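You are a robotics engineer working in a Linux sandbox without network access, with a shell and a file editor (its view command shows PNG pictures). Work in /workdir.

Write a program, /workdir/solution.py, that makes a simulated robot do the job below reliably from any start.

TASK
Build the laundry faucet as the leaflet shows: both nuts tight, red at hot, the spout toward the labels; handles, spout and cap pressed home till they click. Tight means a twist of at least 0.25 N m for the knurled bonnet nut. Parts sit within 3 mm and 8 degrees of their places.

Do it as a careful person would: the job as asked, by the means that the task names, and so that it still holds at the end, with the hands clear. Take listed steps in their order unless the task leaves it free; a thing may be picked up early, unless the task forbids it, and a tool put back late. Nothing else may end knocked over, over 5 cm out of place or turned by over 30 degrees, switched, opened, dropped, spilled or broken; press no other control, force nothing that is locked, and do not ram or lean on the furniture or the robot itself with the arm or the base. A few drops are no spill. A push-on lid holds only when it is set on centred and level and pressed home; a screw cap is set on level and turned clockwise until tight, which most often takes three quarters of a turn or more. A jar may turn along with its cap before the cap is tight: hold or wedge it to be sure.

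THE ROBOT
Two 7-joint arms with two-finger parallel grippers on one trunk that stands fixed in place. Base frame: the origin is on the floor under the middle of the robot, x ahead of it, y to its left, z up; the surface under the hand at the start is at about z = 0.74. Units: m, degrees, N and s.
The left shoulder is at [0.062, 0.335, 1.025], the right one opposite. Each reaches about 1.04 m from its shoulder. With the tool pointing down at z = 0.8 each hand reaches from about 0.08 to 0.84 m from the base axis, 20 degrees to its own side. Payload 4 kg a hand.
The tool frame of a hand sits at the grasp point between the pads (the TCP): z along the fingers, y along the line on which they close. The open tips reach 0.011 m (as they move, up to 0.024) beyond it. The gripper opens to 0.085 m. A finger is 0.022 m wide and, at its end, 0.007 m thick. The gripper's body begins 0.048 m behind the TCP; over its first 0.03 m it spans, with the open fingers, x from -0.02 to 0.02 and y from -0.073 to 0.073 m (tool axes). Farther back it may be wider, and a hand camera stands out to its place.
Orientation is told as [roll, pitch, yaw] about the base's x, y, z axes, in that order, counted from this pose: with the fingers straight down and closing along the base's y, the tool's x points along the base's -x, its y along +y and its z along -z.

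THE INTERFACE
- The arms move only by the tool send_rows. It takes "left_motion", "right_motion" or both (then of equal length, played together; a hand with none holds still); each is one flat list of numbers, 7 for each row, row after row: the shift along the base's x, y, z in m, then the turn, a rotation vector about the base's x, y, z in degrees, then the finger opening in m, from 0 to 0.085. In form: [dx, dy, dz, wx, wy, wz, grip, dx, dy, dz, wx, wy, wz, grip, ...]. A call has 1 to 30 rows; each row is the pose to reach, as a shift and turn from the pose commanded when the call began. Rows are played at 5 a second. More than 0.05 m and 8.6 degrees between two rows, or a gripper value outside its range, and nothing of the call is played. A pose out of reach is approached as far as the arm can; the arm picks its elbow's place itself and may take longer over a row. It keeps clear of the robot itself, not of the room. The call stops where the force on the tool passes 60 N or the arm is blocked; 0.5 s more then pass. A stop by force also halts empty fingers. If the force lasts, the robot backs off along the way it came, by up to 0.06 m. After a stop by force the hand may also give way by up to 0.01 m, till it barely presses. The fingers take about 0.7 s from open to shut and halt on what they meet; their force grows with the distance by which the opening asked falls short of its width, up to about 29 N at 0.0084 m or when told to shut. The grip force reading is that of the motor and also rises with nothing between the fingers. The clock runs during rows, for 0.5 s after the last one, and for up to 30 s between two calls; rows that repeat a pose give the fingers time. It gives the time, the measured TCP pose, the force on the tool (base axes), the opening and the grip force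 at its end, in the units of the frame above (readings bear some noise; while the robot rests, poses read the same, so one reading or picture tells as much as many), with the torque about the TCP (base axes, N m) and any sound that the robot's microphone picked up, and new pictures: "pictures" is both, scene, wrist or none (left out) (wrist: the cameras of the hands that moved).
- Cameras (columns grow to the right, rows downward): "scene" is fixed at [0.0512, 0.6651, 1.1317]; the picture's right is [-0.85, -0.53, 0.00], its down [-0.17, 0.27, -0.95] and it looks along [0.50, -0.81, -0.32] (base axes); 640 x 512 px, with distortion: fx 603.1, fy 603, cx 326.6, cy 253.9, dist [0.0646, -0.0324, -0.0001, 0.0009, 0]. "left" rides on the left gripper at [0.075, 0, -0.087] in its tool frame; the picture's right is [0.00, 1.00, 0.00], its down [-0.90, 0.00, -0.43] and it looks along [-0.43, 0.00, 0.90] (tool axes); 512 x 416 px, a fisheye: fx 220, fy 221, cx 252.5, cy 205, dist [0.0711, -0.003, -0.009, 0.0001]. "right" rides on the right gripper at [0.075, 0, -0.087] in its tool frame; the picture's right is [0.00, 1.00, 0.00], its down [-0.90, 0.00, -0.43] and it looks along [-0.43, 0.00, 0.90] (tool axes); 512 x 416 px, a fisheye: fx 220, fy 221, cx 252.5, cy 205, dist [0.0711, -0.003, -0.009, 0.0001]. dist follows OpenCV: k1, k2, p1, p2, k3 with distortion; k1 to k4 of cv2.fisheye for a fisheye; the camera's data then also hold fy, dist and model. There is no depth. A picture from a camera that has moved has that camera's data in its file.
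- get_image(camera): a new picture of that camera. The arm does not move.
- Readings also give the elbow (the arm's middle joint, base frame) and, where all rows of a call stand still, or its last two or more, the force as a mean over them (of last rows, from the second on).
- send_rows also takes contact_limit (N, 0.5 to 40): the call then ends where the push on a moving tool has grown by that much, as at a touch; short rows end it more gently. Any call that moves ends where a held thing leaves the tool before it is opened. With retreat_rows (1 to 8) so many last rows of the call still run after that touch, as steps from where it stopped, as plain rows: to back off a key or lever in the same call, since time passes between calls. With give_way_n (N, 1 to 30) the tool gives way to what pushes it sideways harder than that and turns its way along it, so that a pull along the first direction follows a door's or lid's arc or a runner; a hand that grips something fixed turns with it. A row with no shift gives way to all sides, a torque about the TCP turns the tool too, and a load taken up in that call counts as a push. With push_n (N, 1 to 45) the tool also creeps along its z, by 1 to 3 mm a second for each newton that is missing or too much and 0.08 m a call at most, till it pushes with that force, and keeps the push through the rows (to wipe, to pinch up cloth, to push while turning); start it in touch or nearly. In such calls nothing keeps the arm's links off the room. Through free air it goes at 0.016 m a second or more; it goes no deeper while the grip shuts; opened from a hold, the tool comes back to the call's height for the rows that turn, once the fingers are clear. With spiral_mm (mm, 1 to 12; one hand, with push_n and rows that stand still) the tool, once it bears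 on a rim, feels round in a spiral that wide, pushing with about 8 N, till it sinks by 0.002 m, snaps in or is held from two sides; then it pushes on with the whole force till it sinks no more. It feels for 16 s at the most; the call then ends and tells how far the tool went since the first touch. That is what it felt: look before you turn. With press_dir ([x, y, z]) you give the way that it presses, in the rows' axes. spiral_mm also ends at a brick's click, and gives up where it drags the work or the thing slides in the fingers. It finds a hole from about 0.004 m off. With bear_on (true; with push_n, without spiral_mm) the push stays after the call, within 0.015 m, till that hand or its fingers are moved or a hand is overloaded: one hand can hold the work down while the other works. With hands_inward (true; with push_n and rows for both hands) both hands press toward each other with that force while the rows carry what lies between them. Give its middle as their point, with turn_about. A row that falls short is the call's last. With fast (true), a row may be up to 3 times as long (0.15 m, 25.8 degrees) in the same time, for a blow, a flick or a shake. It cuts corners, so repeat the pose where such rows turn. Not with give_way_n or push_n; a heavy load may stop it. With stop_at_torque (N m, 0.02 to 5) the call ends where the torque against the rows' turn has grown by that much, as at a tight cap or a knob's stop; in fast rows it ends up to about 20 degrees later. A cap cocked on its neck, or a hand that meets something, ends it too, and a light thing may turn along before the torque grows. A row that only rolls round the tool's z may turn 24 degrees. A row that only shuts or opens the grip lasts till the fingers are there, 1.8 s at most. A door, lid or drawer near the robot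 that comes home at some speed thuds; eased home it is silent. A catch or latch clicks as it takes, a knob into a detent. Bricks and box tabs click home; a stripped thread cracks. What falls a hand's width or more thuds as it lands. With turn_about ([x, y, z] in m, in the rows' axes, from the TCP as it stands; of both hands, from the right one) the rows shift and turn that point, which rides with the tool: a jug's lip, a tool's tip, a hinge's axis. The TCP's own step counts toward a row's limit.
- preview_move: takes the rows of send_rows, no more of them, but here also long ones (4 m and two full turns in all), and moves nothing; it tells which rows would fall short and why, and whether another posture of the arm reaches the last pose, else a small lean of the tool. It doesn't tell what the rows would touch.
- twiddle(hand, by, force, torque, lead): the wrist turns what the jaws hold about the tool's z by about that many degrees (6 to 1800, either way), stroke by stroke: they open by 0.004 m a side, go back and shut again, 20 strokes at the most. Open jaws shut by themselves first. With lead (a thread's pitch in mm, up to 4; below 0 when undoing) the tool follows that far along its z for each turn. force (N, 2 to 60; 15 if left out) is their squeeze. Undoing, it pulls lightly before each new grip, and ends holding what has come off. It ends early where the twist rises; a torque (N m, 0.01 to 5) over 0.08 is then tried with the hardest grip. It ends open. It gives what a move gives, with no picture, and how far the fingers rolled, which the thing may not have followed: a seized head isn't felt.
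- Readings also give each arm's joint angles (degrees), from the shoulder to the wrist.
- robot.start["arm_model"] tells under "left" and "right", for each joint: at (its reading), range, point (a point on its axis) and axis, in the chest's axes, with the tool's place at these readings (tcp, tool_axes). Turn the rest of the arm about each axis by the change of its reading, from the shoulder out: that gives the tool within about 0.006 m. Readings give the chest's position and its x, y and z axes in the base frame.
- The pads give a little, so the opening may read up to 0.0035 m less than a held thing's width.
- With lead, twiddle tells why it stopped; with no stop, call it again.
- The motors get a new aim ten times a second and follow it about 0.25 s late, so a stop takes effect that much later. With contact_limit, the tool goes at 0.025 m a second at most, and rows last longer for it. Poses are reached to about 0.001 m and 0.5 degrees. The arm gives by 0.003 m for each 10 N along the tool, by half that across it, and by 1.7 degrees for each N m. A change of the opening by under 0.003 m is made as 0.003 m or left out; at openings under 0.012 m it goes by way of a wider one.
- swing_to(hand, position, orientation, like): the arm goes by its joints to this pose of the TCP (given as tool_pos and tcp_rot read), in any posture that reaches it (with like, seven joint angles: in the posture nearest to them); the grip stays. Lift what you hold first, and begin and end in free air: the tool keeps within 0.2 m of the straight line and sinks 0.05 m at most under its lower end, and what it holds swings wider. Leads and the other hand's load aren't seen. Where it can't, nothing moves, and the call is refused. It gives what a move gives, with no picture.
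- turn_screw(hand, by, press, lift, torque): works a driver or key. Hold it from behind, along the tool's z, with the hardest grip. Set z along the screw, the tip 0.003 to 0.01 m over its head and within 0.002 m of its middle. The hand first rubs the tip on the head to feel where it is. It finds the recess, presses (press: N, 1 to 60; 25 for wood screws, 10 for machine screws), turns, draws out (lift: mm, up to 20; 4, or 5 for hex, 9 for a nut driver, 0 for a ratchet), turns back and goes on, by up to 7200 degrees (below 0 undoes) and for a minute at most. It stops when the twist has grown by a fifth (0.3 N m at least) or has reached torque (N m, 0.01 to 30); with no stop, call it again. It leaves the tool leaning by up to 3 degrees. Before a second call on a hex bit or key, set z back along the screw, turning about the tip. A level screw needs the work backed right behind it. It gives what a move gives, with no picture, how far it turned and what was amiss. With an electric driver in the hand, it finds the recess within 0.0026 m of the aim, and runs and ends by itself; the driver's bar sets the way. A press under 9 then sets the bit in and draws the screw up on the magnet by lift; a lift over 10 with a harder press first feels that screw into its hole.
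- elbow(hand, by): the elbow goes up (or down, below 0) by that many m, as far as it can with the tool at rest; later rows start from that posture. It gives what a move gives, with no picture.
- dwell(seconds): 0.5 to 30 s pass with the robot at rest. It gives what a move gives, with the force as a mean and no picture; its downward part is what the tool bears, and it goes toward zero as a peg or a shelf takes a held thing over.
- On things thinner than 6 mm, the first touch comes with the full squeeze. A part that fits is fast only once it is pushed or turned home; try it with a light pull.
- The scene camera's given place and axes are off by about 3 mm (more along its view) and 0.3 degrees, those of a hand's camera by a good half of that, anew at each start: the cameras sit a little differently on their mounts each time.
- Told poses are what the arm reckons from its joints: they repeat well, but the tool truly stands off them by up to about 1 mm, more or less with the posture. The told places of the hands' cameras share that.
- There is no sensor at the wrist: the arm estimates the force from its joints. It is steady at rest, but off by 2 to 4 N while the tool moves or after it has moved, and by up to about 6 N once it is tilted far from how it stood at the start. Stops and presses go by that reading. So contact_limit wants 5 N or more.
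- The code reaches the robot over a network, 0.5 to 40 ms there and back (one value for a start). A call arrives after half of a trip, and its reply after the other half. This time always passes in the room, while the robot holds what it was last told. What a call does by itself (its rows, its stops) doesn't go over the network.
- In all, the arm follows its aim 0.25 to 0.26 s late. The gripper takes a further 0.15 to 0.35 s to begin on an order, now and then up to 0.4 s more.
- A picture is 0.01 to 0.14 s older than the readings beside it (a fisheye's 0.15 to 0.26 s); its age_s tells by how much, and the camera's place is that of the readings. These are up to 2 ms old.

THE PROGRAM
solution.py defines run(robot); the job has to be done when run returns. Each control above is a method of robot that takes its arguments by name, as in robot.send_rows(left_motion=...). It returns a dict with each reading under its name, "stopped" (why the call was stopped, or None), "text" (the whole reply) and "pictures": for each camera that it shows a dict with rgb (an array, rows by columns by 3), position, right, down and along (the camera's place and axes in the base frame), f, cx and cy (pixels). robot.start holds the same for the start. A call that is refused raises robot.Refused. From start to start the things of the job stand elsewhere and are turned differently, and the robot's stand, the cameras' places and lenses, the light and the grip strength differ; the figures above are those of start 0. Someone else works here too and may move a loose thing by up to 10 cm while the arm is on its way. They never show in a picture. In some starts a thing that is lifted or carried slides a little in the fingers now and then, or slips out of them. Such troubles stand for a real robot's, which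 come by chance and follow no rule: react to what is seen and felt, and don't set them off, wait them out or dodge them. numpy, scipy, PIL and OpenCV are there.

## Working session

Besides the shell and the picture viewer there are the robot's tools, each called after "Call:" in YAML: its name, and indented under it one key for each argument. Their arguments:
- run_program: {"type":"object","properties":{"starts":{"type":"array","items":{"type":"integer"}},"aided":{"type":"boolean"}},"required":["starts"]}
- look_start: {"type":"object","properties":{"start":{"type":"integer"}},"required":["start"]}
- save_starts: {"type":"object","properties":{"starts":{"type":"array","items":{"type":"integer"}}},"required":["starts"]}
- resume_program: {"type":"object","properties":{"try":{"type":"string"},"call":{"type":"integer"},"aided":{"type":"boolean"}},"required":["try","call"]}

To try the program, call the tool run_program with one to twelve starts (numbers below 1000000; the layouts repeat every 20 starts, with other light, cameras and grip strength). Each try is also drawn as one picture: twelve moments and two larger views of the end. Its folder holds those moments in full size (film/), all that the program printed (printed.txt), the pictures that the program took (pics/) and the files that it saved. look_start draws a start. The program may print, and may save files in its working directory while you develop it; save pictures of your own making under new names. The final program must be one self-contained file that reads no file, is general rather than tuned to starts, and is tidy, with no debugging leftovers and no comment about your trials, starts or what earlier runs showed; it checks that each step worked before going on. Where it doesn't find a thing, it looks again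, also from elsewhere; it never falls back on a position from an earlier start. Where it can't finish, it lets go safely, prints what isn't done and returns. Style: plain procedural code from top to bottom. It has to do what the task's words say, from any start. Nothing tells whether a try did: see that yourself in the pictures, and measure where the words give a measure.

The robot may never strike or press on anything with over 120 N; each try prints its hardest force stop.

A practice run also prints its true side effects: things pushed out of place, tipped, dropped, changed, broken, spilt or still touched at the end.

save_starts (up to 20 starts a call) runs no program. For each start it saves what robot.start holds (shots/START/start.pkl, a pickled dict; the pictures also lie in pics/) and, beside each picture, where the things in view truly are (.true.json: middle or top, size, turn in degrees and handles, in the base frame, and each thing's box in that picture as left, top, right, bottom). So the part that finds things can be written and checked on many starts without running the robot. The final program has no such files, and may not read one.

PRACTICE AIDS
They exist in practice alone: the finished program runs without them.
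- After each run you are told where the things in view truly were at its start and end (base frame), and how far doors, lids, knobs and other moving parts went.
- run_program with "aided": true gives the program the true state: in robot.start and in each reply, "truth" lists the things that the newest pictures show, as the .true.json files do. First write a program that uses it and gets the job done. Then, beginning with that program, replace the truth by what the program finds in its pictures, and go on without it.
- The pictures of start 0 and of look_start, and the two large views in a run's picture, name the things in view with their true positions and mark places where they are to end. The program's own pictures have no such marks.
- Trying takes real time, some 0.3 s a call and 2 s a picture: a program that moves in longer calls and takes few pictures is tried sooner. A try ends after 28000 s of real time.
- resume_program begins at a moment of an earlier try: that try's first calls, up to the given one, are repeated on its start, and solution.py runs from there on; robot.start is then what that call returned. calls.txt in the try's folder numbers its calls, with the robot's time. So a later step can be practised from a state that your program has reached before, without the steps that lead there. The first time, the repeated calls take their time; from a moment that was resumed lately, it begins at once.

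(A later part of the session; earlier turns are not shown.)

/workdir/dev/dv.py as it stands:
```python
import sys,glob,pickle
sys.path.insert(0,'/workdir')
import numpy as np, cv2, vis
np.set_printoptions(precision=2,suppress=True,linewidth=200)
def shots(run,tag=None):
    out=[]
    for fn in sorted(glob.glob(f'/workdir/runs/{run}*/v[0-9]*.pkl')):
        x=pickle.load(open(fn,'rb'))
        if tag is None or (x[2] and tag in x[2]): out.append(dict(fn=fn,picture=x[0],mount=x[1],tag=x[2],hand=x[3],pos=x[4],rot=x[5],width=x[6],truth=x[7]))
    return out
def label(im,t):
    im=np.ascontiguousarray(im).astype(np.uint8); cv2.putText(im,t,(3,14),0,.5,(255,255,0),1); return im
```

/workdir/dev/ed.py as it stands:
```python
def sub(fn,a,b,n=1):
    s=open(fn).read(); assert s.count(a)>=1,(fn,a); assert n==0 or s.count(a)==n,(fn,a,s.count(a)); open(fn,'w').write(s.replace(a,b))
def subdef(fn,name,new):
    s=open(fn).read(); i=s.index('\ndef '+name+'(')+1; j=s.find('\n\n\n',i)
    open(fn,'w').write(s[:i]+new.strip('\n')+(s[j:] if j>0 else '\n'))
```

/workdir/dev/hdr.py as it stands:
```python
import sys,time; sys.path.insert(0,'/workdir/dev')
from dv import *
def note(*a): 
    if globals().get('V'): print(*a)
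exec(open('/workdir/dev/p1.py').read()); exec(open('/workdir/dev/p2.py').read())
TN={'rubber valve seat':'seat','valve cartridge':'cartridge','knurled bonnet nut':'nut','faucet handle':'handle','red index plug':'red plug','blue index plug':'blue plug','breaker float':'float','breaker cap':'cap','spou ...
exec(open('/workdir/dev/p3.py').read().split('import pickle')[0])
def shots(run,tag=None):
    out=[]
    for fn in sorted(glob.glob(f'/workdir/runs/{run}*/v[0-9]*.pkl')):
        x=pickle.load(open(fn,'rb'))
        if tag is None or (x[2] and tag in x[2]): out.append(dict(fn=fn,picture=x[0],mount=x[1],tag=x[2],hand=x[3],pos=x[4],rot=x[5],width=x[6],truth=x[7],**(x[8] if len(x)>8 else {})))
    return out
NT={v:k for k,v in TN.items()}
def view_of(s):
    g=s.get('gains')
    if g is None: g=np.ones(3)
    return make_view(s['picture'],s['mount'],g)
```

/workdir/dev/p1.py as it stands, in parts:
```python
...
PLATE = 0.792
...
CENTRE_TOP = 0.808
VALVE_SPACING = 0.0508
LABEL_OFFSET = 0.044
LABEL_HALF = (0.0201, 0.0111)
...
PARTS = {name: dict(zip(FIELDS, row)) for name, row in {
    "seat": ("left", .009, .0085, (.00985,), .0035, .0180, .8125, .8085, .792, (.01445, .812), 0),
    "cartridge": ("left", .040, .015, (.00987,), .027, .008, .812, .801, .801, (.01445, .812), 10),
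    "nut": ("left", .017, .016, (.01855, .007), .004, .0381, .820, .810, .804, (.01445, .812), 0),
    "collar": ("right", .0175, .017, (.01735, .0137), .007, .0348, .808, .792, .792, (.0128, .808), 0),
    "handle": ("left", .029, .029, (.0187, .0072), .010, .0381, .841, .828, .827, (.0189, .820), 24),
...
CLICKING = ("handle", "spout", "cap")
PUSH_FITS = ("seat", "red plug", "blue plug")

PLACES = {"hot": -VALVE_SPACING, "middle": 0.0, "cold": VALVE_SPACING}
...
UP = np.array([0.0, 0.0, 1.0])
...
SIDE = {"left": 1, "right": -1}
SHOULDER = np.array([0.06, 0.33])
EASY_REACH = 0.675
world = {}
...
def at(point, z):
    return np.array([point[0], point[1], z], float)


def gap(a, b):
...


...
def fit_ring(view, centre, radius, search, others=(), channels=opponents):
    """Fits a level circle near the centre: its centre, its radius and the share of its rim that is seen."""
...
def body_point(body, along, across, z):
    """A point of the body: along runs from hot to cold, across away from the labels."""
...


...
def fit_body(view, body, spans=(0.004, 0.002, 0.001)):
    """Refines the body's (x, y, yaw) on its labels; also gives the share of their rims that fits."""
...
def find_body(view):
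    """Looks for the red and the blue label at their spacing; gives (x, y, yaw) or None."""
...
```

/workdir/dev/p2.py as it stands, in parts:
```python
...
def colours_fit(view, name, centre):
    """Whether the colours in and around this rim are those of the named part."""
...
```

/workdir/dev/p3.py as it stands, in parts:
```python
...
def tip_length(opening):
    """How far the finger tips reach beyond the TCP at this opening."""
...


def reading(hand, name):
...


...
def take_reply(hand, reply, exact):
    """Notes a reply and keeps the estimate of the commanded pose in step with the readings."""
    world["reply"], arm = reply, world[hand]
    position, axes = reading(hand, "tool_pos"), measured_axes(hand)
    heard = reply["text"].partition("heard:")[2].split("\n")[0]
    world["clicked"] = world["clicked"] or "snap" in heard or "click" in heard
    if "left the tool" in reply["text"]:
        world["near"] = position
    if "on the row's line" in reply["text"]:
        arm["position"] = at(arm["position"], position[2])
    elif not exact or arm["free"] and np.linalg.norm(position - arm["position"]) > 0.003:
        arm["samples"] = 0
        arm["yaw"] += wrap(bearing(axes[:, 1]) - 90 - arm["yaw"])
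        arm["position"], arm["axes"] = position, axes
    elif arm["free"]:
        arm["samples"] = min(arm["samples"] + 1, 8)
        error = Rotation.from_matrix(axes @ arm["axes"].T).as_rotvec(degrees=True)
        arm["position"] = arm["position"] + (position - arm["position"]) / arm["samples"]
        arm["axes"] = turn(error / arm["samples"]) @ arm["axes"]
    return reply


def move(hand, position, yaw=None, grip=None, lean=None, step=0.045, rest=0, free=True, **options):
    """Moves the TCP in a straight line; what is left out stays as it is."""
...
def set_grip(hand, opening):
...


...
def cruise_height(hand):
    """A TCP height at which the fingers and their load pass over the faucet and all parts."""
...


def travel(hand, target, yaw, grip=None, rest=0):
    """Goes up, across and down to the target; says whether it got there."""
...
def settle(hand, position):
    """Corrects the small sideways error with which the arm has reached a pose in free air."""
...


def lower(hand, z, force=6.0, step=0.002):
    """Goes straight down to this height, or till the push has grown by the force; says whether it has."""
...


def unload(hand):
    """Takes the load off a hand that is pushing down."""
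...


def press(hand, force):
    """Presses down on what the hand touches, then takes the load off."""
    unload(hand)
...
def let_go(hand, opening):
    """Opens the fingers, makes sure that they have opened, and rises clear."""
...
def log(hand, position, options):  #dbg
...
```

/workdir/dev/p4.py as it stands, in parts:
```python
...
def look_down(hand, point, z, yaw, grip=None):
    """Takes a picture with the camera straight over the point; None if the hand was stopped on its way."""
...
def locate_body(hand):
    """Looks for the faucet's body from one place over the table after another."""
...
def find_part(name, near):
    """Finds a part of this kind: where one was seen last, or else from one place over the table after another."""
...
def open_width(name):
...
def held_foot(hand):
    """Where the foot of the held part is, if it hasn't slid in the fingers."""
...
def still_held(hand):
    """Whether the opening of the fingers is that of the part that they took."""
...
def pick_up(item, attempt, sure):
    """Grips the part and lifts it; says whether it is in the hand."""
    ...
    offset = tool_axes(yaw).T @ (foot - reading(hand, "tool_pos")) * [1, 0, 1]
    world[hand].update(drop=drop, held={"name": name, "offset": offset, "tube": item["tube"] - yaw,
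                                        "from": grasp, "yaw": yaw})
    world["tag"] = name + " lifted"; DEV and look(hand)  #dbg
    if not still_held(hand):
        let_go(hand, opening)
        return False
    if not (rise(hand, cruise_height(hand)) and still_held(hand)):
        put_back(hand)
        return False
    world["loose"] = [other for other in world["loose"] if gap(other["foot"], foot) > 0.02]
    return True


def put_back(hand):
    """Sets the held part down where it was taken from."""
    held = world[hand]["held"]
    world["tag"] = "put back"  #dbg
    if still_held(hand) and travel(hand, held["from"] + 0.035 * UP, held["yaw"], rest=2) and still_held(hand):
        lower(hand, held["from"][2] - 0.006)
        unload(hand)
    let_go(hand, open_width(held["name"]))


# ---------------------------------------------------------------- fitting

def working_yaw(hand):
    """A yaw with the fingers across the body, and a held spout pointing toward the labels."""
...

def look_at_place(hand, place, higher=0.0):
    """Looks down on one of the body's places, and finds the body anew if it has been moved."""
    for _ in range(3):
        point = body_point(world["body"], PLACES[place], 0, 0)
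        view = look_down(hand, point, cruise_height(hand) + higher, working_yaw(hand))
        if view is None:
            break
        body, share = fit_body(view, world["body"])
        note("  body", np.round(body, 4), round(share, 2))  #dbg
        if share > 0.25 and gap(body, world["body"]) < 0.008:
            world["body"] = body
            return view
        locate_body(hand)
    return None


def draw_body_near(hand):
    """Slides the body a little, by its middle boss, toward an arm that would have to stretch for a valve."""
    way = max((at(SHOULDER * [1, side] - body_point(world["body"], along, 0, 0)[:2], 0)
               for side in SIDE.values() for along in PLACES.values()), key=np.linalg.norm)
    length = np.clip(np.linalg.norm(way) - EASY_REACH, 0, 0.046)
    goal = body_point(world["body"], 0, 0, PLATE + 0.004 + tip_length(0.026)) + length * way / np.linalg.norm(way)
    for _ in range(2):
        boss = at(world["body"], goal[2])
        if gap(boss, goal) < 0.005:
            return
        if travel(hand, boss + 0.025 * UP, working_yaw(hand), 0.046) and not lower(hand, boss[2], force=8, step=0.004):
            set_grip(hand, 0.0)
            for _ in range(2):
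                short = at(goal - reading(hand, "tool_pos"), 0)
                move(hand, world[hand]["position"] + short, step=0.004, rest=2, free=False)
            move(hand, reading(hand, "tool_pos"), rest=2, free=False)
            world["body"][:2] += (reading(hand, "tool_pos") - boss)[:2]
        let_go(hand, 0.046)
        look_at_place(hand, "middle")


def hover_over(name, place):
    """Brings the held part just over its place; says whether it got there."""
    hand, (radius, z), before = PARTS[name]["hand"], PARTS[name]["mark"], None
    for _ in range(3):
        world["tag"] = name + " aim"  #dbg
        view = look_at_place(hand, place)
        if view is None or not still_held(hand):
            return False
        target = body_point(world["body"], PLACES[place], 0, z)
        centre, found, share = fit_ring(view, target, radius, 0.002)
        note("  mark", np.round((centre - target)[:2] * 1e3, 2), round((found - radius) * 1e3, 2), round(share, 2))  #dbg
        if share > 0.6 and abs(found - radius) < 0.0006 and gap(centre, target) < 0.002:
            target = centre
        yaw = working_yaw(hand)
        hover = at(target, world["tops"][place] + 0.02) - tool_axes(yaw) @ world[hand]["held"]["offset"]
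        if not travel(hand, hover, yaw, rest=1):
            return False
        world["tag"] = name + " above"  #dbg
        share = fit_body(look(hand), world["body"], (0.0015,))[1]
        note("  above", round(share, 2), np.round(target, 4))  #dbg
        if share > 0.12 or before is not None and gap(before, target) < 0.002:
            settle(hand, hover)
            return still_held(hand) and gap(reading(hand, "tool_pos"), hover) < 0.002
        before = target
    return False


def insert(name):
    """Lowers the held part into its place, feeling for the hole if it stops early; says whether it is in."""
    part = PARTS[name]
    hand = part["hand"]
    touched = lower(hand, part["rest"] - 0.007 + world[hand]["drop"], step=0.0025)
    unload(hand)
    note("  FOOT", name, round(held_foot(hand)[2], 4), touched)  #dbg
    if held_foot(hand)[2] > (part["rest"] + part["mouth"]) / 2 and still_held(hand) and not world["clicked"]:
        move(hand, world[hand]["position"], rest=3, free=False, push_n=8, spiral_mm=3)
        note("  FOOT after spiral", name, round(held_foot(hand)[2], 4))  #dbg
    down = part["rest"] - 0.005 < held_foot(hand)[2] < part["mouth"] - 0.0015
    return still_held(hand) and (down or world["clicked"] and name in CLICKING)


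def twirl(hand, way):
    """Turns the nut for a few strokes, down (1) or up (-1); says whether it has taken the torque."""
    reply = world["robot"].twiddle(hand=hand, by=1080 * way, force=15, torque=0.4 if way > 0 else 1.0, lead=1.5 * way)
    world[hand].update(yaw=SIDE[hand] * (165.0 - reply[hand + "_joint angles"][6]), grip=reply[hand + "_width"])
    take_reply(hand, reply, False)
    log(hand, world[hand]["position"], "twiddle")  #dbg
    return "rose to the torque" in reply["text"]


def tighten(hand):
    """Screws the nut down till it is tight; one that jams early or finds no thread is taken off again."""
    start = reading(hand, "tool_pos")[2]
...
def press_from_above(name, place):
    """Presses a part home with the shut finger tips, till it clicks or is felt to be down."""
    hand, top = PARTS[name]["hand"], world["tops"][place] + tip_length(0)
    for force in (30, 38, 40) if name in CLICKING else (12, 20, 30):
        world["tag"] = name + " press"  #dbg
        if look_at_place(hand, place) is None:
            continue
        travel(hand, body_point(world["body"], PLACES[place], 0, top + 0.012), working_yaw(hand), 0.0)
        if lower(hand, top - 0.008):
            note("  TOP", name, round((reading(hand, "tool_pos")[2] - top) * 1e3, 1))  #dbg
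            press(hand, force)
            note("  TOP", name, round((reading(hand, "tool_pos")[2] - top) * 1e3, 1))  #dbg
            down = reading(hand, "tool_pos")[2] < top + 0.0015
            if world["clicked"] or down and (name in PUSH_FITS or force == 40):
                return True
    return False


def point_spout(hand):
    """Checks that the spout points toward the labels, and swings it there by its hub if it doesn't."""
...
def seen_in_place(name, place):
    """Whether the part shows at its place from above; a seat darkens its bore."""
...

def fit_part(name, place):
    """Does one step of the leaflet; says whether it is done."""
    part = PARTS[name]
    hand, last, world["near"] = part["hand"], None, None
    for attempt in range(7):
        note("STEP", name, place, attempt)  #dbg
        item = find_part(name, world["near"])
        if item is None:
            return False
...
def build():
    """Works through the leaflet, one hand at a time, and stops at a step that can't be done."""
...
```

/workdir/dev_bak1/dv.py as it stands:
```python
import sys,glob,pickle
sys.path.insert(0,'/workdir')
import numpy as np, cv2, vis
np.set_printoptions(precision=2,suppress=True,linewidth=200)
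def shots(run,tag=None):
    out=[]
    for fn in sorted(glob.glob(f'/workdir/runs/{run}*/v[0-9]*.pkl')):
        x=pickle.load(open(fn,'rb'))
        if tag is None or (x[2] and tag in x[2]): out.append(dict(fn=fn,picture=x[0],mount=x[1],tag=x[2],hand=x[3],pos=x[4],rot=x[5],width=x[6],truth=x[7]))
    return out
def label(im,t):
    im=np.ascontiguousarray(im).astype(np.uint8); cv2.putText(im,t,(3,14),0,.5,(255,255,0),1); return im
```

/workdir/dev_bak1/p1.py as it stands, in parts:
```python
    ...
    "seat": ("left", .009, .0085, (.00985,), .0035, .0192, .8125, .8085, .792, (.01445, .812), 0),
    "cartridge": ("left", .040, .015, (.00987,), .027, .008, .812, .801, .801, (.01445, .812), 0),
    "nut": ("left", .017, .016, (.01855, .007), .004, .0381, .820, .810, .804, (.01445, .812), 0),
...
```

```bash
cd /workdir && python3 - <<'E'
import glob,re,collections,numpy as np
M=collections.defaultdict(list);B=collections.defaultdict(list);H=collections.defaultdict(list);F=collections.defaultdict(list);C=collections.defaultdict(list);A=collections.defaultdict(list)
for f in sorted(glob.glob('runs/0[01][0-9]_*/log.txt')):
    if '013_' in f or 'start108' in f or '010_start68' in f or '010_start75' in f: continue
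    step=None
    for l in open(f):
        if l.startswith('STEP'): step=' '.join(l.split()[1:-2])
        t=l.replace('[',' ').replace(']',' ').split()
        if l.startswith('  mark'): M[step].append([float(x) for x in t[1:5]])
        if l.startswith('  body') and step: B[step].append(float(t[-1]))
        if l.startswith('  above'): A[step].append(float(t[1]))
        if l.startswith('  hover'): H[step].append([float(x) for x in t[-4:]])
        if l.startswith('  FOOT') and 'after' not in l: F[step].append(float(t[-2]))
        if l.startswith('  check'): C[step].append([float(x) for x in t[-5:-1]])
np.set_printoptions(precision=2,suppress=True,linewidth=200)
for k,v in M.items():
    v=np.array(v); c=np.array(C.get(k,[[0]*4])); h=np.array(H[k])
    print(k,len(v),'mark off',np.percentile(np.hypot(v[:,0],v[:,1]),[50,95,100]),'dr',np.percentile(v[:,2],[0,100]),'share',np.percentile(v[:,3],[0,5,50]),'body',np.percentile(B[k],[0,5,50]),'above',np.percentile(A[k],[0,5,50]))
    print('     hover share',np.percentile(h[:,3],[0,5,20,50]),'off',np.percentile(np.hypot(h[:,0],h[:,1]),[50,90,100]),'| check off',np.percentile(np.hypot(c[:,0],c[:,1]),[50,100]),'dr',np.percentile(c[:,2],[0,5,95,100]),'sh',np.percentile(c[:,3],[0,5]),'| foot',np.percentile(np.array(F[k])*1e3,[0,10,50,75,100]))
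E
```

```text
seat 58 mark off [0.26 0.46 0.63] dr [-0.29  0.48] share [0.84 0.87 0.96] body [0.47 0.56 0.68] above [0.3  0.36 0.66]
     hover share [0.03 0.36 0.64 0.7 ] off [0.69 1.45 5.02] | check off [0.3  1.75] dr [0.5  0.64 1.66 1.89] sh [0.48 0.56] | foot [806.8  808.07 808.8  809.28 811.  ]
cartridge 58 mark off [0.27 0.5  0.61] dr [-0.21  0.5 ] share [0.72 0.82 0.9 ] body [0.53 0.59 0.76] above [0.41 0.51 0.72]
     hover share [0.46 0.52 0.58 0.66] off [1.19 1.69 2.  ] | check off [0.4  1.03] dr [0.08 0.12 0.93 1.21] sh [0.6  0.64] | foot [800.5 800.7 801.  801.3 811.5]
nut 58 mark off [0.27 0.5  0.67] dr [-0.2  0.6] share [0.76 0.82 0.93] body [0.53 0.59 0.72] above [0.39 0.47 0.71]
     hover share [0.   0.76 0.82 0.88] off [0.61 1.   5.36] | check off [0.45 0.95] dr [-0.1  -0.04  0.63  0.69] sh [0.52 0.58] | foot [809.2 809.8 810.  810.2 812.9]
collar 28 mark off [0.2  0.49 0.58] dr [-0.1   0.21] share [0.91 0.92 0.97] body [0.78 0.82 0.93] above [0.44 0.51 0.59]
     hover share [0.81 0.83 0.86 0.88] off [0.68 1.29 2.41] | check off [0.62 1.43] dr [-0.44 -0.39  0.15  0.22] sh [0.68 0.72] | foot [791.6 791.8 792.  792.1 792.3]
handle 56 mark off [0.46 1.47 2.18] dr [-0.27  0.9 ] share [0.39 0.48 0.67] body [0.51 0.57 0.75] above [0.36 0.4  0.54]
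     hover share [0.24 0.67 0.72 0.77] off [1.02 1.52 3.75] | check off [0.51 1.64] dr [0.03 0.05 0.34 0.46] sh [0.69 0.7 ] | foot [827.7  827.95 828.2  828.3  841.2 ]
red plug 30 mark off [0.5  1.01 1.62] dr [-0.31  0.11] share [0.86 0.91 0.97] body [0.53 0.56 0.72] above [0.34 0.46 0.75]
     hover share [0.71 0.76 0.84 0.89] off [0.91 1.24 1.65] | check off [0.47 1.44] dr [-0.19 -0.17  0.05  0.07] sh [0.99 0.99] | foot [848.7 848.8 849.9 854.1 856. ]
blue plug 28 mark off [0.55 0.99 1.22] dr [-0.29  0.12] share [0.81 0.85 0.97] body [0.61 0.66 0.77] above [0.32 0.34 0.46]
     hover share [0.69 0.72 0.77 0.83] off [0.67 1.18 1.75] | check off [0.62 1.33] dr [-0.24 -0.18  0.07  0.09] sh [0.97 0.97] | foot [847.8  848.77 849.1  853.92 854.8 ]
spout 29 mark off [0.4  1.04 1.41] dr [-0.18  0.83] share [0.57 0.6  0.78] body [0.67 0.72 0.85] above [0.41 0.45 0.55]
     hover share [0.53 0.53 0.58 0.69] off [1.36 1.88 2.69] | check off [0.41 1.  ] dr [-0.25 -0.24  0.06  0.07] sh [0.97 0.98] | foot [793.2 793.3 793.7 793.8 810. ]
float 28 mark off [0.38 0.8  0.86] dr [-0.3   0.13] share [0.96 0.98 1.  ] body [0.62 0.69 0.84] above [0.51 0.57 0.69]
     hover share [0.81 0.85 0.87 0.92] off [0.52 0.94 1.91] | check off [0.47 1.14] dr [0.08 0.09 0.24 0.25] sh [0.88 0.91] | foot [861.9  862.07 862.45 874.3  876.  ]
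cap 29 mark off [0.45 0.91 1.22] dr [-0.12  0.49] share [0.86 0.89 0.99] body [0.61 0.73 0.82] above [0.52 0.54 0.66]
     hover share [0.69 0.7  0.73 0.79] off [0.69 0.94 1.39] | check off [0.43 1.24] dr [0.09 0.11 0.43 0.44] sh [0.56 0.57] | foot [860.2 863.3 863.6 863.8 876.7]
```

```bash
cd /workdir && cat > /tmp/fb.py <<'E'
exec(open('/workdir/dev/hdr.py').read())
import collections
R=collections.defaultdict(list); T=[]
for run in ('014_start108','014_start100','014_start105','014_start101','014_start116','014_start104'):
  for s in shots(run):
    if not s['tag'] or not s['tag'].endswith(('aim','check','press')): continue
    v=view_of(s); t=time.time(); g=find_body(v); T.append(time.time()-t)
    l,sh=fit_body(v,s['body'])
    tb=[o for o in s['truth'] if o['name']=='faucet body']
    c=tb[0]['centre'] if tb else None
    R[s['tag']].append((g is not None, gap(g,l) if g is not None else np.nan, gap(l,c) if c else np.nan))
    if g is not None and gap(g,l)>.001: print(run,s['tag'],np.round(g,4),np.round(l,4),round(sh,2),round(fit_body(v,g,(.001,))[1],2),c)
for k,v in R.items():
    v=np.array(v,float); print(k,len(v),v[:,0].mean().round(2),np.round(np.nanmax(v[:,1])*1e3,2) if v[:,0].any() else None,np.round(v[:,2]*1e3,1))
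print(np.mean(T))
E
python3 /tmp/fb.py; grep -E "^mount|FOOT|TOP|  mark|  check" runs/014_start100/log.txt | cut -c1-130 | tail -32; grep ^mount runs/014_start100/log.txt
```

```text
014_start108 seat aim [   0.59    0.07 -158.57] [   0.58    0.07 -158.59] 0.54 0.87 [0.587, 0.067, 0.776]
014_start108 seat check [   0.59    0.07 -158.62] [   0.58    0.07 -158.6 ] 0.53 0.89 [0.587, 0.067, 0.776]
014_start108 seat press [   0.59    0.07 -158.6 ] [   0.58    0.06 -158.61] 0.51 0.91 [0.587, 0.067, 0.776]
seat aim 12 0.92 6.52 [ 6.7 10.2  0.8  0.7  1.1  0.6  1.3  1.8  0.9  0.8  0.2  0.5]
seat check 12 0.83 6.95 [ 6.7 10.2  0.8  0.4  0.5  0.4  1.4  1.7  0.6  0.6  0.3  0.5]
seat press 12 0.75 6.72 [6.6 0.  0.8 0.7 0.8 0.5 1.3 1.2 0.8 0.6 0.5 0.5]
cartridge aim 12 1.0 0.19 [1.  0.9 0.8 0.7 0.8 0.8 1.2 1.9 0.7 0.8 0.3 0.8]
cartridge check 13 1.0 0.1 [0.5 0.6 0.4 0.7 0.5 0.6 0.4 1.3 1.  1.  0.4 0.9 0.4]
nut aim 17 1.0 0.16 [0.4 0.6 0.5 0.9 1.1 0.9 0.6 0.6 1.1 0.6 0.6 1.5 1.4 1.  1.3 0.4 1. ]
nut check 10 1.0 0.19 [0.4 1.  1.  0.7 1.2 1.2 0.8 0.8 0.3 0.7]
collar aim 5 1.0 0.06 [2.7 1.  0.1 0.9 1.4]
collar check 5 1.0 0.03 [3.2 1.4 0.3 0.6 1.2]
handle aim 10 1.0 0.22 [1.  1.  1.8 0.9 0.9 0.9 1.4 0.9 0.2 1.1]
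handle check 10 1.0 0.31 [0.9 1.3 0.6 0.8 0.6 1.  0.2 0.6 0.7 1. ]
red plug aim 5 1.0 0.09 [3.1 1.3 0.  1.  1.2]
red plug check 5 1.0 0.07 [2.5 1.3 0.4 0.5 1.2]
red plug press 5 1.0 0.12 [2.4 1.3 0.4 0.9 1.1]
blue plug aim 5 1.0 0.2 [2.4 1.3 0.6 0.7 1.2]
blue plug check 5 1.0 0.22 [2.4 1.4 0.5 1.5 1. ]
blue plug press 5 1.0 0.22 [2.4 1.5 0.6 0.5 0.5]
spout aim 5 1.0 0.04 [2.5 1.4 0.4 1.5 0.6]
spout check 5 1.0 0.1 [3.1 1.5 0.4 0.5 0.9]
float aim 5 1.0 0.12 [2.6 1.  0.3 1.  0.8]
float check 5 1.0 0.05 [2.9 1.4 0.4 0.8 0.8]
cap aim 5 1.0 0.14 [3.  0.6 0.3 0.7 1. ]
cap check 5 1.0 0.05 [3.1 1.7 0.8 0.7 0.8]
0.06383382872249303
  check nut [-0.5  0.3] 0.55 0.59 True
  mark [-0.29  0.13] 0.16 0.94
  FOOT nut 0.81 True
  check nut [-0.4  0.1] 0.56 0.73 True
  mark [0.53 0.12] 0.0 0.97
  FOOT collar 0.7919 True
  check collar [ 0.2 -0. ] -0.28 0.68 True
  mark [-0.35  0.41] 0.22 0.76
  FOOT handle 0.828 True
  check handle [-0.6  1. ] 0.19 0.77 True
  mark [-0.54 -0.06] 0.36 0.81
  FOOT handle 0.828 True
  check handle [-0.3  0.7] 0.19 0.78 True
  mark [0.24 1.6 ] 0.05 0.94
  FOOT red plug 0.8499 True
  check red plug [-0.2  1.2] -0.17 0.99 True
  TOP red plug -2.2
  TOP red plug -2.2
  mark [0.57 0.68] -0.05 0.9
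  FOOT blue plug 0.8478 True
  check blue plug [0.3 1.3] -0.24 1.0 True
  TOP blue plug -3.0
  TOP blue plug -3.0
  mark [-0.07  0.38] 0.27 0.7
  FOOT spout 0.7933 True
  check spout [0.6 0.7] -0.18 1.0 True
  mark [0.54 0.53] -0.1 0.99
  FOOT float 0.8619 True
  check float [0.7 0.8] 0.23 1.0 True
  mark [0.4  0.56] 0.0 1.0
  FOOT cap 0.8628 True
  check cap [0.8 0.7] 0.41 0.69 True
mount [-1.15 -0.2  -1.66] [-0.03  0.27  0.06] [ 0.4629 -0.071  20.4819] [-0.15  0.16] [150, 150, 152, 152] 0.246
mount [-0.33 -0.12  2.06] [0.27 0.31 0.05] [ 0.4641 -0.0695 20.4185] [0.22 0.08] [151, 152, 152, 152] 0.161
```

```bash
cd /workdir && python3 - <<'E'
exec(open('dev/ed.py').read())
sub('dev/p1.py','.812, .801, .801, (.01445, .812), 10)','.812, .801, .801, (.01445, .812), 0)')
sub('dev/p1.py','.0180, .8125, .8085,','.0180, .8115, .8085,')
sub('dev/p1.py','PUSH_FITS = ("seat", "red plug", "blue plug")','PUSH_FITS = ("seat", "cartridge", "red plug", "blue plug")')
subdef('dev/p4.py','put_back','''
def put_back(hand):
    """Sets the held part down where it was taken from; says whether it stayed in the hand that long."""
    held = world[hand]["held"]
    world["tag"] = "put back"  #dbg
    there = still_held(hand) and travel(hand, held["from"] + 0.035 * UP, held["yaw"], rest=2) and still_held(hand)
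    if there:
        lower(hand, held["from"][2] - 0.006)
        unload(hand)
    let_go(hand, open_width(held["name"]))
    return there
''')
subdef('dev/p4.py','look_at_place','''
def look_at_place(hand, place, higher=0.0):
    """Looks down on one of the body's places, and finds the body anew if it has been moved."""
    for least in (0.45, 0.25, 0.25):
        before = world["body"]
        view = look_down(hand, body_point(before, PLACES[place], 0, 0), cruise_height(hand) + higher, working_yaw(hand))
        if view is None:
            break
        found = find_body(view)
        body, share = fit_body(view, before if found is None else found)
        note("  body", np.round(body, 4), found is not None, round(share, 2))  #dbg
        if found is None and (share < least or gap(body, before) > 0.004):
            locate_body(hand)
            continue
        world["body"] = body
        if gap(body, before) < 0.008:
            return view
    return None
''')
subdef('dev/p4.py','insert','''
def insert(name):
    """Lowers the held part into its place, feeling for the hole if it stops early; says whether it is in."""
    part = PARTS[name]
    hand, halfway = part["hand"], (part["rest"] + part["mouth"]) / 2
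    lower(hand, part["rest"] - 0.007 + world[hand]["drop"], step=0.0025)
    unload(hand)
    note("  FOOT", name, round(held_foot(hand)[2], 4), True)  #dbg
    if held_foot(hand)[2] > halfway and still_held(hand) and not world["clicked"]:
        move(hand, world[hand]["position"], rest=3, free=False, push_n=8, spiral_mm=3)
        note("  FOOT after spiral", name, round(held_foot(hand)[2], 4))  #dbg
    down = part["rest"] - 0.005 < held_foot(hand)[2] < halfway
    return still_held(hand) and (down or world["clicked"] and name in CLICKING)
''')
subdef('dev/p4.py','twirl','''
def twirl(hand, way):
    """Turns the nut for a few strokes, down (1) or up (-1); gives how far, and whether it took the torque."""
    reply = world["robot"].twiddle(hand=hand, by=1080 * way, force=15, torque=0.4 if way > 0 else 1.0, lead=1.5 * way)
    world[hand].update(yaw=SIDE[hand] * (165.0 - reply[hand + "_joint angles"][6]), grip=reply[hand + "_width"])
    take_reply(hand, reply, False)
    log(hand, world[hand]["position"], "twiddle")  #dbg
    note("  keys", [k for k in reply if not k.startswith(("left", "right"))])  #dbg
    rolled = reply["text"].partition("fingers rolled:")[2].split()
    return float(rolled[0]) if rolled else 0.0, "rose to the torque" in reply["text"]
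''')
subdef('dev/p4.py','tighten','''
def tighten(place):
    """Screws the nut down till it is tight; one that jams in its first turns is undone and started afresh."""
    part = PARTS["nut"]
    hand, z, turned = part["hand"], part["rest"] + part["tips"] + tip_length(part["width"]), 0.0
    for _ in range(3):
        world["tag"] = "nut tighten"  #dbg
        if look_at_place(hand, place) is None:
            continue
        over = body_point(world["body"], PLACES[place], 0, z + 0.025)
        if not travel(hand, over, working_yaw(hand), open_width("nut"), rest=1):
            continue
        settle(hand, over)
        if lower(hand, z, force=8, step=0.004):
            continue
        for _ in range(3):
            rolled, tight = twirl(hand, 1)
            turned += rolled
            if tight:
                break
        jammed = tight and turned < 700
        if jammed:
            turned = max(0.0, turned + twirl(hand, -1)[0])
        let_go(hand, open_width("nut"))
        if tight and not jammed:
            return True
    return False
''')
sub('dev/p4.py','if lower(hand, top - 0.008):','if lower(hand, top - 0.012):')
subdef('dev/p4.py','fit_part','''
def fasten(name, place):
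    """Makes fast a part that sits at its place; says whether it is."""
    if name == "nut":
        return tighten(place)
    if (name in PUSH_FITS or name in CLICKING and not world["clicked"]) and not press_from_above(name, place):
        return False
    return name != "spout" or point_spout(PARTS[name]["hand"])


def fit_part(name, place):
    """Does one step of the leaflet; says whether it is done."""
    part = PARTS[name]
    hand, last, world["near"] = part["hand"], None, None
    for attempt in range(7):
        note("STEP", name, place, attempt)  #dbg
        item = find_part(name, world["near"])
        if item is None:
            return False
        sure = last is not None and gap(last, item["foot"]) < 0.003
        last = world["near"] = item["foot"]
        if not pick_up(item, attempt, sure):
            continue
        world["clicked"] = False
        if hover_over(name, place) and insert(name):
            world["near"] = held_foot(hand)
            if part["force"] and not (name in CLICKING and world["clicked"]):
                press(hand, part["force"])
            if name == "spout" and not world["clicked"]:
                press(hand, 38)
            let_go(hand, open_width(name))
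        elif put_back(hand):
            continue
        below, world["tops"][place] = world["tops"][place], max(world["tops"][place], part["home"] + part["height"])
        if seen_in_place(name, place):
            return fasten(name, place)
        world["tops"][place] = below
    return False
''')
E
cat > /tmp/fp.py <<'E'
exec(open('/workdir/dev/hdr.py').read())
import collections
R=collections.defaultdict(list)
for run in ('009','010','012','014'):
  for s in shots(run):
    if not s['tag'] or not s['tag'].endswith(('aim','check')) or 'start108' in s['fn'] or '010_start68' in s['fn'] or '010_start75' in s['fn']: continue
    name=s['tag'].rsplit(' ',1)[0]
    v=view_of(s); g=find_body(v); body=fit_body(v,s['body'] if g is None else g)[0]
    place=min(PLACES,key=lambda p:gap(body_point(body,PLACES[p],0,0),v['origin']))
    part=PARTS[name]; wanted=body_point(body,PLACES[place],0,part['home']+part['level'])
    if name=='seat': 
        R[s['tag']].append((g is not None,0,0,0,0)); continue
    centre,radius,share=fit_ring(v,wanted,part['radii'][0],.002,part['radii'][1:])
    cf=colours_fit(v,name,centre)
    seen=(share > 0.45 and gap(centre, wanted) < 0.0025 and abs(radius - part["radii"][0]) < 0.002 and (name in ("nut", "collar", "handle") or cf))
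    R[s['tag']].append((g is not None,seen,share,radius-part['radii'][0],cf))
    if seen and s['tag'].endswith('aim'): print(s['fn'],s['tag'],round(share,2),round((radius-part['radii'][0])*1e3,2),round(gap(centre,wanted)*1e3,1))
for k,v in R.items():
    v=np.array(v,float); print(k,len(v),'found',v[:,0].mean().round(2),'seen',v[:,1].mean().round(2),'share',np.percentile(v[:,2],[0,50,100]).round(2),'dr',(np.percentile(v[:,3],[0,50,100])*1e3).round(2),'col',v[:,4].mean().round(2))
E
python3 /tmp/fp.py
```

```text
/workdir/runs/009_start41/v066.pkl handle aim 0.6 -0.84 0.8
/workdir/runs/009_start42/v089.pkl spout aim 0.51 0.75 1.8
/workdir/runs/009_start47/v068.pkl handle aim 0.54 -0.77 0.9
/workdir/runs/009_start52/v078.pkl handle aim 0.52 -0.75 1.1
/workdir/runs/009_start52/v100.pkl spout aim 0.49 0.88 1.8
/workdir/runs/010_start60/v064.pkl handle aim 0.58 -0.71 0.4
/workdir/runs/010_start64/v057.pkl handle aim 0.53 -1.07 0.4
/workdir/runs/010_start64/v063.pkl handle aim 0.6 -0.58 0.3
/workdir/runs/010_start65/v064.pkl handle aim 0.49 -0.71 1.2
/workdir/runs/010_start65/v082.pkl spout aim 0.54 0.98 2.1
/workdir/runs/010_start66/v057.pkl handle aim 0.58 -1.22 1.8
/workdir/runs/010_start66/v064.pkl handle aim 0.67 -0.36 0.7
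/workdir/runs/010_start69/v067.pkl handle aim 0.68 -0.78 1.1
/workdir/runs/010_start70/v069.pkl handle aim 0.57 -0.51 0.8
/workdir/runs/010_start71/v044.pkl nut aim 0.46 1.05 1.3
/workdir/runs/010_start71/v063.pkl handle aim 0.62 -0.51 0.6
/workdir/runs/010_start73/v066.pkl handle aim 0.46 0.03 1.8
/workdir/runs/012_start68/v053.pkl collar aim 0.48 -0.32 0.4
/workdir/runs/012_start68/v059.pkl handle aim 0.54 0.44 1.2
/workdir/runs/012_start68/v065.pkl handle aim 0.48 -0.54 0.6
/workdir/runs/012_start68/v088.pkl spout aim 0.56 0.91 2.2
/workdir/runs/012_start68/v101.pkl cap aim 0.54 -0.54 2.1
/workdir/runs/012_start75/v038.pkl nut aim 0.5 0.23 2.3
/workdir/runs/012_start75/v063.pkl handle aim 0.66 -0.69 0.7
/workdir/runs/012_start76/v067.pkl handle aim 0.49 -0.75 1.4
/workdir/runs/012_start77/v039.pkl nut aim 0.46 -0.16 2.3
/workdir/runs/012_start77/v059.pkl handle aim 0.53 0.39 1.6
/workdir/runs/012_start77/v065.pkl handle aim 0.68 -0.68 0.3
/workdir/runs/014_start100/v066.pkl handle aim 0.6 -0.7 0.1
/workdir/runs/014_start101/v064.pkl handle aim 0.54 -0.84 1.0
/workdir/runs/014_start101/v070.pkl handle aim 0.7 -0.31 0.4
/workdir/runs/014_start103/v050.pkl nut aim 0.56 0.08 2.0
/workdir/runs/014_start103/v072.pkl handle aim 0.49 -0.42 0.6
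/workdir/runs/014_start104/v065.pkl handle aim 0.6 -0.72 2.1
/workdir/runs/014_start105/v065.pkl handle aim 0.46 0.07 0.9
/workdir/runs/014_start105/v071.pkl handle aim 0.59 -0.65 0.5
/workdir/runs/014_start105/v091.pkl spout aim 0.6 0.85 2.0
/workdir/runs/014_start106/v068.pkl handle aim 0.63 -0.58 1.3
/workdir/runs/014_start107/v062.pkl handle aim 0.47 0.09 1.2
/workdir/runs/014_start107/v069.pkl handle aim 0.58 -0.87 1.2
/workdir/runs/014_start116/v066.pkl handle aim 0.59 -0.78 0.2
/workdir/runs/014_start99/v066.pkl handle aim 0.62 -0.62 0.5
seat aim 58 found 0.76 seen 0.0 share [0. 0. 0.] dr [0. 0. 0.] col 0.0
seat check 58 found 0.66 seen 0.0 share [0. 0. 0.] dr [0. 0. 0.] col 0.0
cartridge aim 58 found 0.98 seen 0.0 share [0.54 0.81 0.99] dr [-0.38  0.3   1.18] col 0.0
cartridge check 58 found 0.93 seen 1.0 share [0.61 0.91 1.  ] dr [0.08 0.24 1.2 ] col 1.0
nut aim 58 found 0.98 seen 0.07 share [0.13 0.32 0.56] dr [-0.71  0.12  1.05] col 0.0
nut check 57 found 0.96 seen 1.0 share [0.5  0.71 0.82] dr [-0.07  0.38  0.75] col 0.0
collar aim 28 found 1.0 seen 0.04 share [0.09 0.25 0.48] dr [-0.79 -0.29  0.17] col 0.68
collar check 28 found 1.0 seen 1.0 share [0.62 0.82 0.9 ] dr [-0.43 -0.25  0.21] col 0.82
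handle aim 56 found 1.0 seen 0.55 share [0.28 0.47 0.7 ] dr [-1.22 -0.53  0.44] col 0.32
handle check 56 found 1.0 seen 1.0 share [0.69 0.76 0.82] dr [0.03 0.21 0.47] col 0.75
red plug aim 30 found 1.0 seen 0.0 share [0.16 0.24 0.51] dr [-1.   -0.36  0.19] col 0.0
red plug check 28 found 1.0 seen 1.0 share [0.99 1.   1.  ] dr [-0.19 -0.06  0.07] col 1.0
blue plug aim 28 found 1.0 seen 0.0 share [0.13 0.25 0.44] dr [-1.12 -0.33  0.09] col 0.0
blue plug check 28 found 1.0 seen 1.0 share [0.96 1.   1.  ] dr [-0.25 -0.05  0.09] col 1.0
spout aim 29 found 1.0 seen 0.17 share [0.43 0.54 0.93] dr [-0.95  0.81  1.2 ] col 0.17
spout check 28 found 1.0 seen 1.0 share [0.97 1.   1.  ] dr [-0.26 -0.04  0.07] col 1.0
float aim 28 found 1.0 seen 0.0 share [0.97 1.   1.  ] dr [-0.45 -0.18 -0.07] col 0.0
float check 28 found 1.0 seen 1.0 share [0.87 0.99 1.  ] dr [0.09 0.17 0.27] col 1.0
cap aim 29 found 1.0 seen 0.03 share [0.24 0.37 0.54] dr [-0.81 -0.2   0.63] col 1.0
cap check 28 found 1.0 seen 1.0 share [0.56 0.69 0.8 ] dr [0.1  0.3  0.57] col 1.0
```

```bash
cd /workdir && python3 - <<'E'
exec(open('dev/ed.py').read())
sub('dev/p3.py','''    if "left the tool" in reply["text"]:
        world["near"] = position
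''','')
sub('dev/p4.py','''        unload(hand)
    let_go(hand, open_width(held["name"]))
    return there''','''        unload(hand)
    world["near"] = reading(hand, "tool_pos")
    let_go(hand, open_width(held["name"]))
    return there''')
subdef('dev/p4.py','draw_body_near','''
def grip_at(hand, place, z, width, twist=0.0):
    """Shuts the fingers, with their tips at this height, on what stands at a place; says whether it has this width."""
    if look_at_place(hand, place) is None:
        return False
    over = body_point(world["body"], PLACES[place], 0, z + 0.027 + tip_length(width))
    if not travel(hand, over, working_yaw(hand) + twist, width + 0.02, rest=1):
        return False
    settle(hand, over)
    if lower(hand, z + tip_length(width), force=8, step=0.004):
        return False
    set_grip(hand, 0.0)
    return abs(reading(hand, "width") - width) < 0.003


def grip_in_place(name, place, twist=0.0):
    part = PARTS[name]
    return grip_at(part["hand"], place, part["rest"] + part["tips"], part["width"], twist)


def draw_body_near(hand):
    """Slides the body a little, by its middle boss, toward an arm that would have to stretch for a valve."""
    way = max((SHOULDER * [1, side] - body_point(world["body"], along, 0, 0)[:2]
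               for side in SIDE.values() for along in PLACES.values()), key=np.linalg.norm)
    goal = world["body"][:2] + way / np.linalg.norm(way) * np.clip(np.linalg.norm(way) - EASY_REACH, 0, 0.046)
    for _ in range(2):
        if gap(world["body"], goal) < 0.006:
            return
        if grip_at(hand, "middle", PLATE + 0.004, BOSS_WIDTH):
            for _ in range(2):
                short = at(goal - reading(hand, "tool_pos")[:2], 0)
                move(hand, world[hand]["position"] + short, step=0.004, rest=2, free=False)
            move(hand, reading(hand, "tool_pos"), rest=2, free=False)
        let_go(hand, BOSS_WIDTH + 0.02)
        locate_body(hand)
''')
sub('dev/p1.py','''VALVE_SPACING = 0.0508
''','''BOSS_WIDTH = 0.0258
VALVE_SPACING = 0.0508
''')
subdef('dev/p4.py','tighten','''
def tighten(place):
    """Screws the nut down till it is tight; one that jams in its first turns is undone and started afresh."""
    hand, turned = PARTS["nut"]["hand"], 0.0
    for _ in range(3):
        world["tag"] = "nut tighten"  #dbg
        tight = False
        if grip_in_place("nut", place):
            for _ in range(3):
                rolled, tight = twirl(hand, 1)
                turned += rolled
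                if tight:
                    break
        if tight and turned < 700:
            tight, turned = False, max(0.0, turned + twirl(hand, -1)[0])
        let_go(hand, open_width("nut"))
        if tight:
            return True
    return False
''')
sub('dev/p4.py','''            down = reading(hand, "tool_pos")[2] < top + 0.0015
''','''            down = -0.006 < reading(hand, "tool_pos")[2] - top < 0.0015
''')
sub('dev/p4.py','''        yaw = working_yaw(hand)
        travel(hand, hub + 0.032 * UP, yaw + error, open_width("spout"))
        if not lower(hand, part["home"] + part["tips"] + 0.001 + tip_length(part["width"]), force=8, step=0.004):
            set_grip(hand, 0.0)
            move(hand, world[hand]["position"], yaw, free=False, rest=2)
''','''        if grip_in_place("spout", "middle", error):
            move(hand, world[hand]["position"], world[hand]["yaw"] - error, free=False, rest=2)
''')
subdef('dev/p4.py','fit_part','''
def sits_in_place(name, place, inserted):
    """Whether the part is at its place: by sight if it was put there, else by its width between the fingers."""
    if name == "seat":
        return seen_in_place(name, place)
    if inserted and seen_in_place(name, place):
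        return True
    felt = grip_in_place(name, place)
    let_go(PARTS[name]["hand"], open_width(name))
    return felt


def fit_part(name, place):
    """Does one step of the leaflet; says whether it is done."""
    part = PARTS[name]
    hand, last, world["near"] = part["hand"], None, None
    for attempt in range(7):
        note("STEP", name, place, attempt)  #dbg
        item = find_part(name, world["near"])
        if item is None:
            return False
        sure = last is not None and gap(last, item["foot"]) < 0.003
        last = world["near"] = item["foot"]
        if not pick_up(item, attempt, sure):
            continue
        world["clicked"] = False
        inserted = hover_over(name, place) and insert(name)
        if inserted:
            world["near"] = held_foot(hand)
            if part["force"] and not (name in CLICKING and world["clicked"]):
                press(hand, part["force"])
            if name == "spout" and not world["clicked"]:
                press(hand, 38)
            let_go(hand, open_width(name))
        elif put_back(hand) or gap(world["near"], body_point(world["body"], PLACES[place], 0, 0)) > 0.03:
            continue
        below, world["tops"][place] = world["tops"][place], max(world["tops"][place], part["home"] + part["height"])
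        if sits_in_place(name, place, inserted):
            return fasten(name, place)
        world["tops"][place] = below
    return False
''')
E
cat dev/p1.py dev/p2.py dev/p3.py dev/p4.py > solution.py && python3 -m pyflakes solution.py; grep -n "def fasten" solution.py
```

```text
969:def fasten(name, place):
python3.13: No module named pyflakes
```

```bash
cd /workdir && grep -E "^--- (9|10|11) " tab.txt | cut -c1-60; python3 - <<'E'
exec(open('dev/ed.py').read())
sub('dev/p4.py','''    down = part["rest"] - 0.005 < held_foot(hand)[2] < halfway
''','''    if world["test"] == 9: set_grip(hand, open_width(name))  #dbg
    down = part["rest"] - 0.005 < held_foot(hand)[2] < halfway
''')
sub('dev/p4.py','''    try:
        build()''','''    world["test"] = 9 if gap(reading("left", "tool_pos"), (0.4976, 0.2166)) < 0.002 else 0  #dbg
    try:
        build()''')
E
cat dev/p1.py dev/p2.py dev/p3.py dev/p4.py > solution.py && python3 -c "import ast;ast.parse(open('solution.py').read())"
```

```text
--- 9 [0.4976, 0.2166, 1.0219] [-0.1, 0.0, -0.1] [0.4233, -0
--- 10 [0.4489, 0.0989, 1.0602] [0.0, 0.0, 0.1] [0.4767, -0.
--- 11 [0.4356, 0.1463, 1.0603] [0.0, 0.0, 0.0] [0.4101, -0.
```

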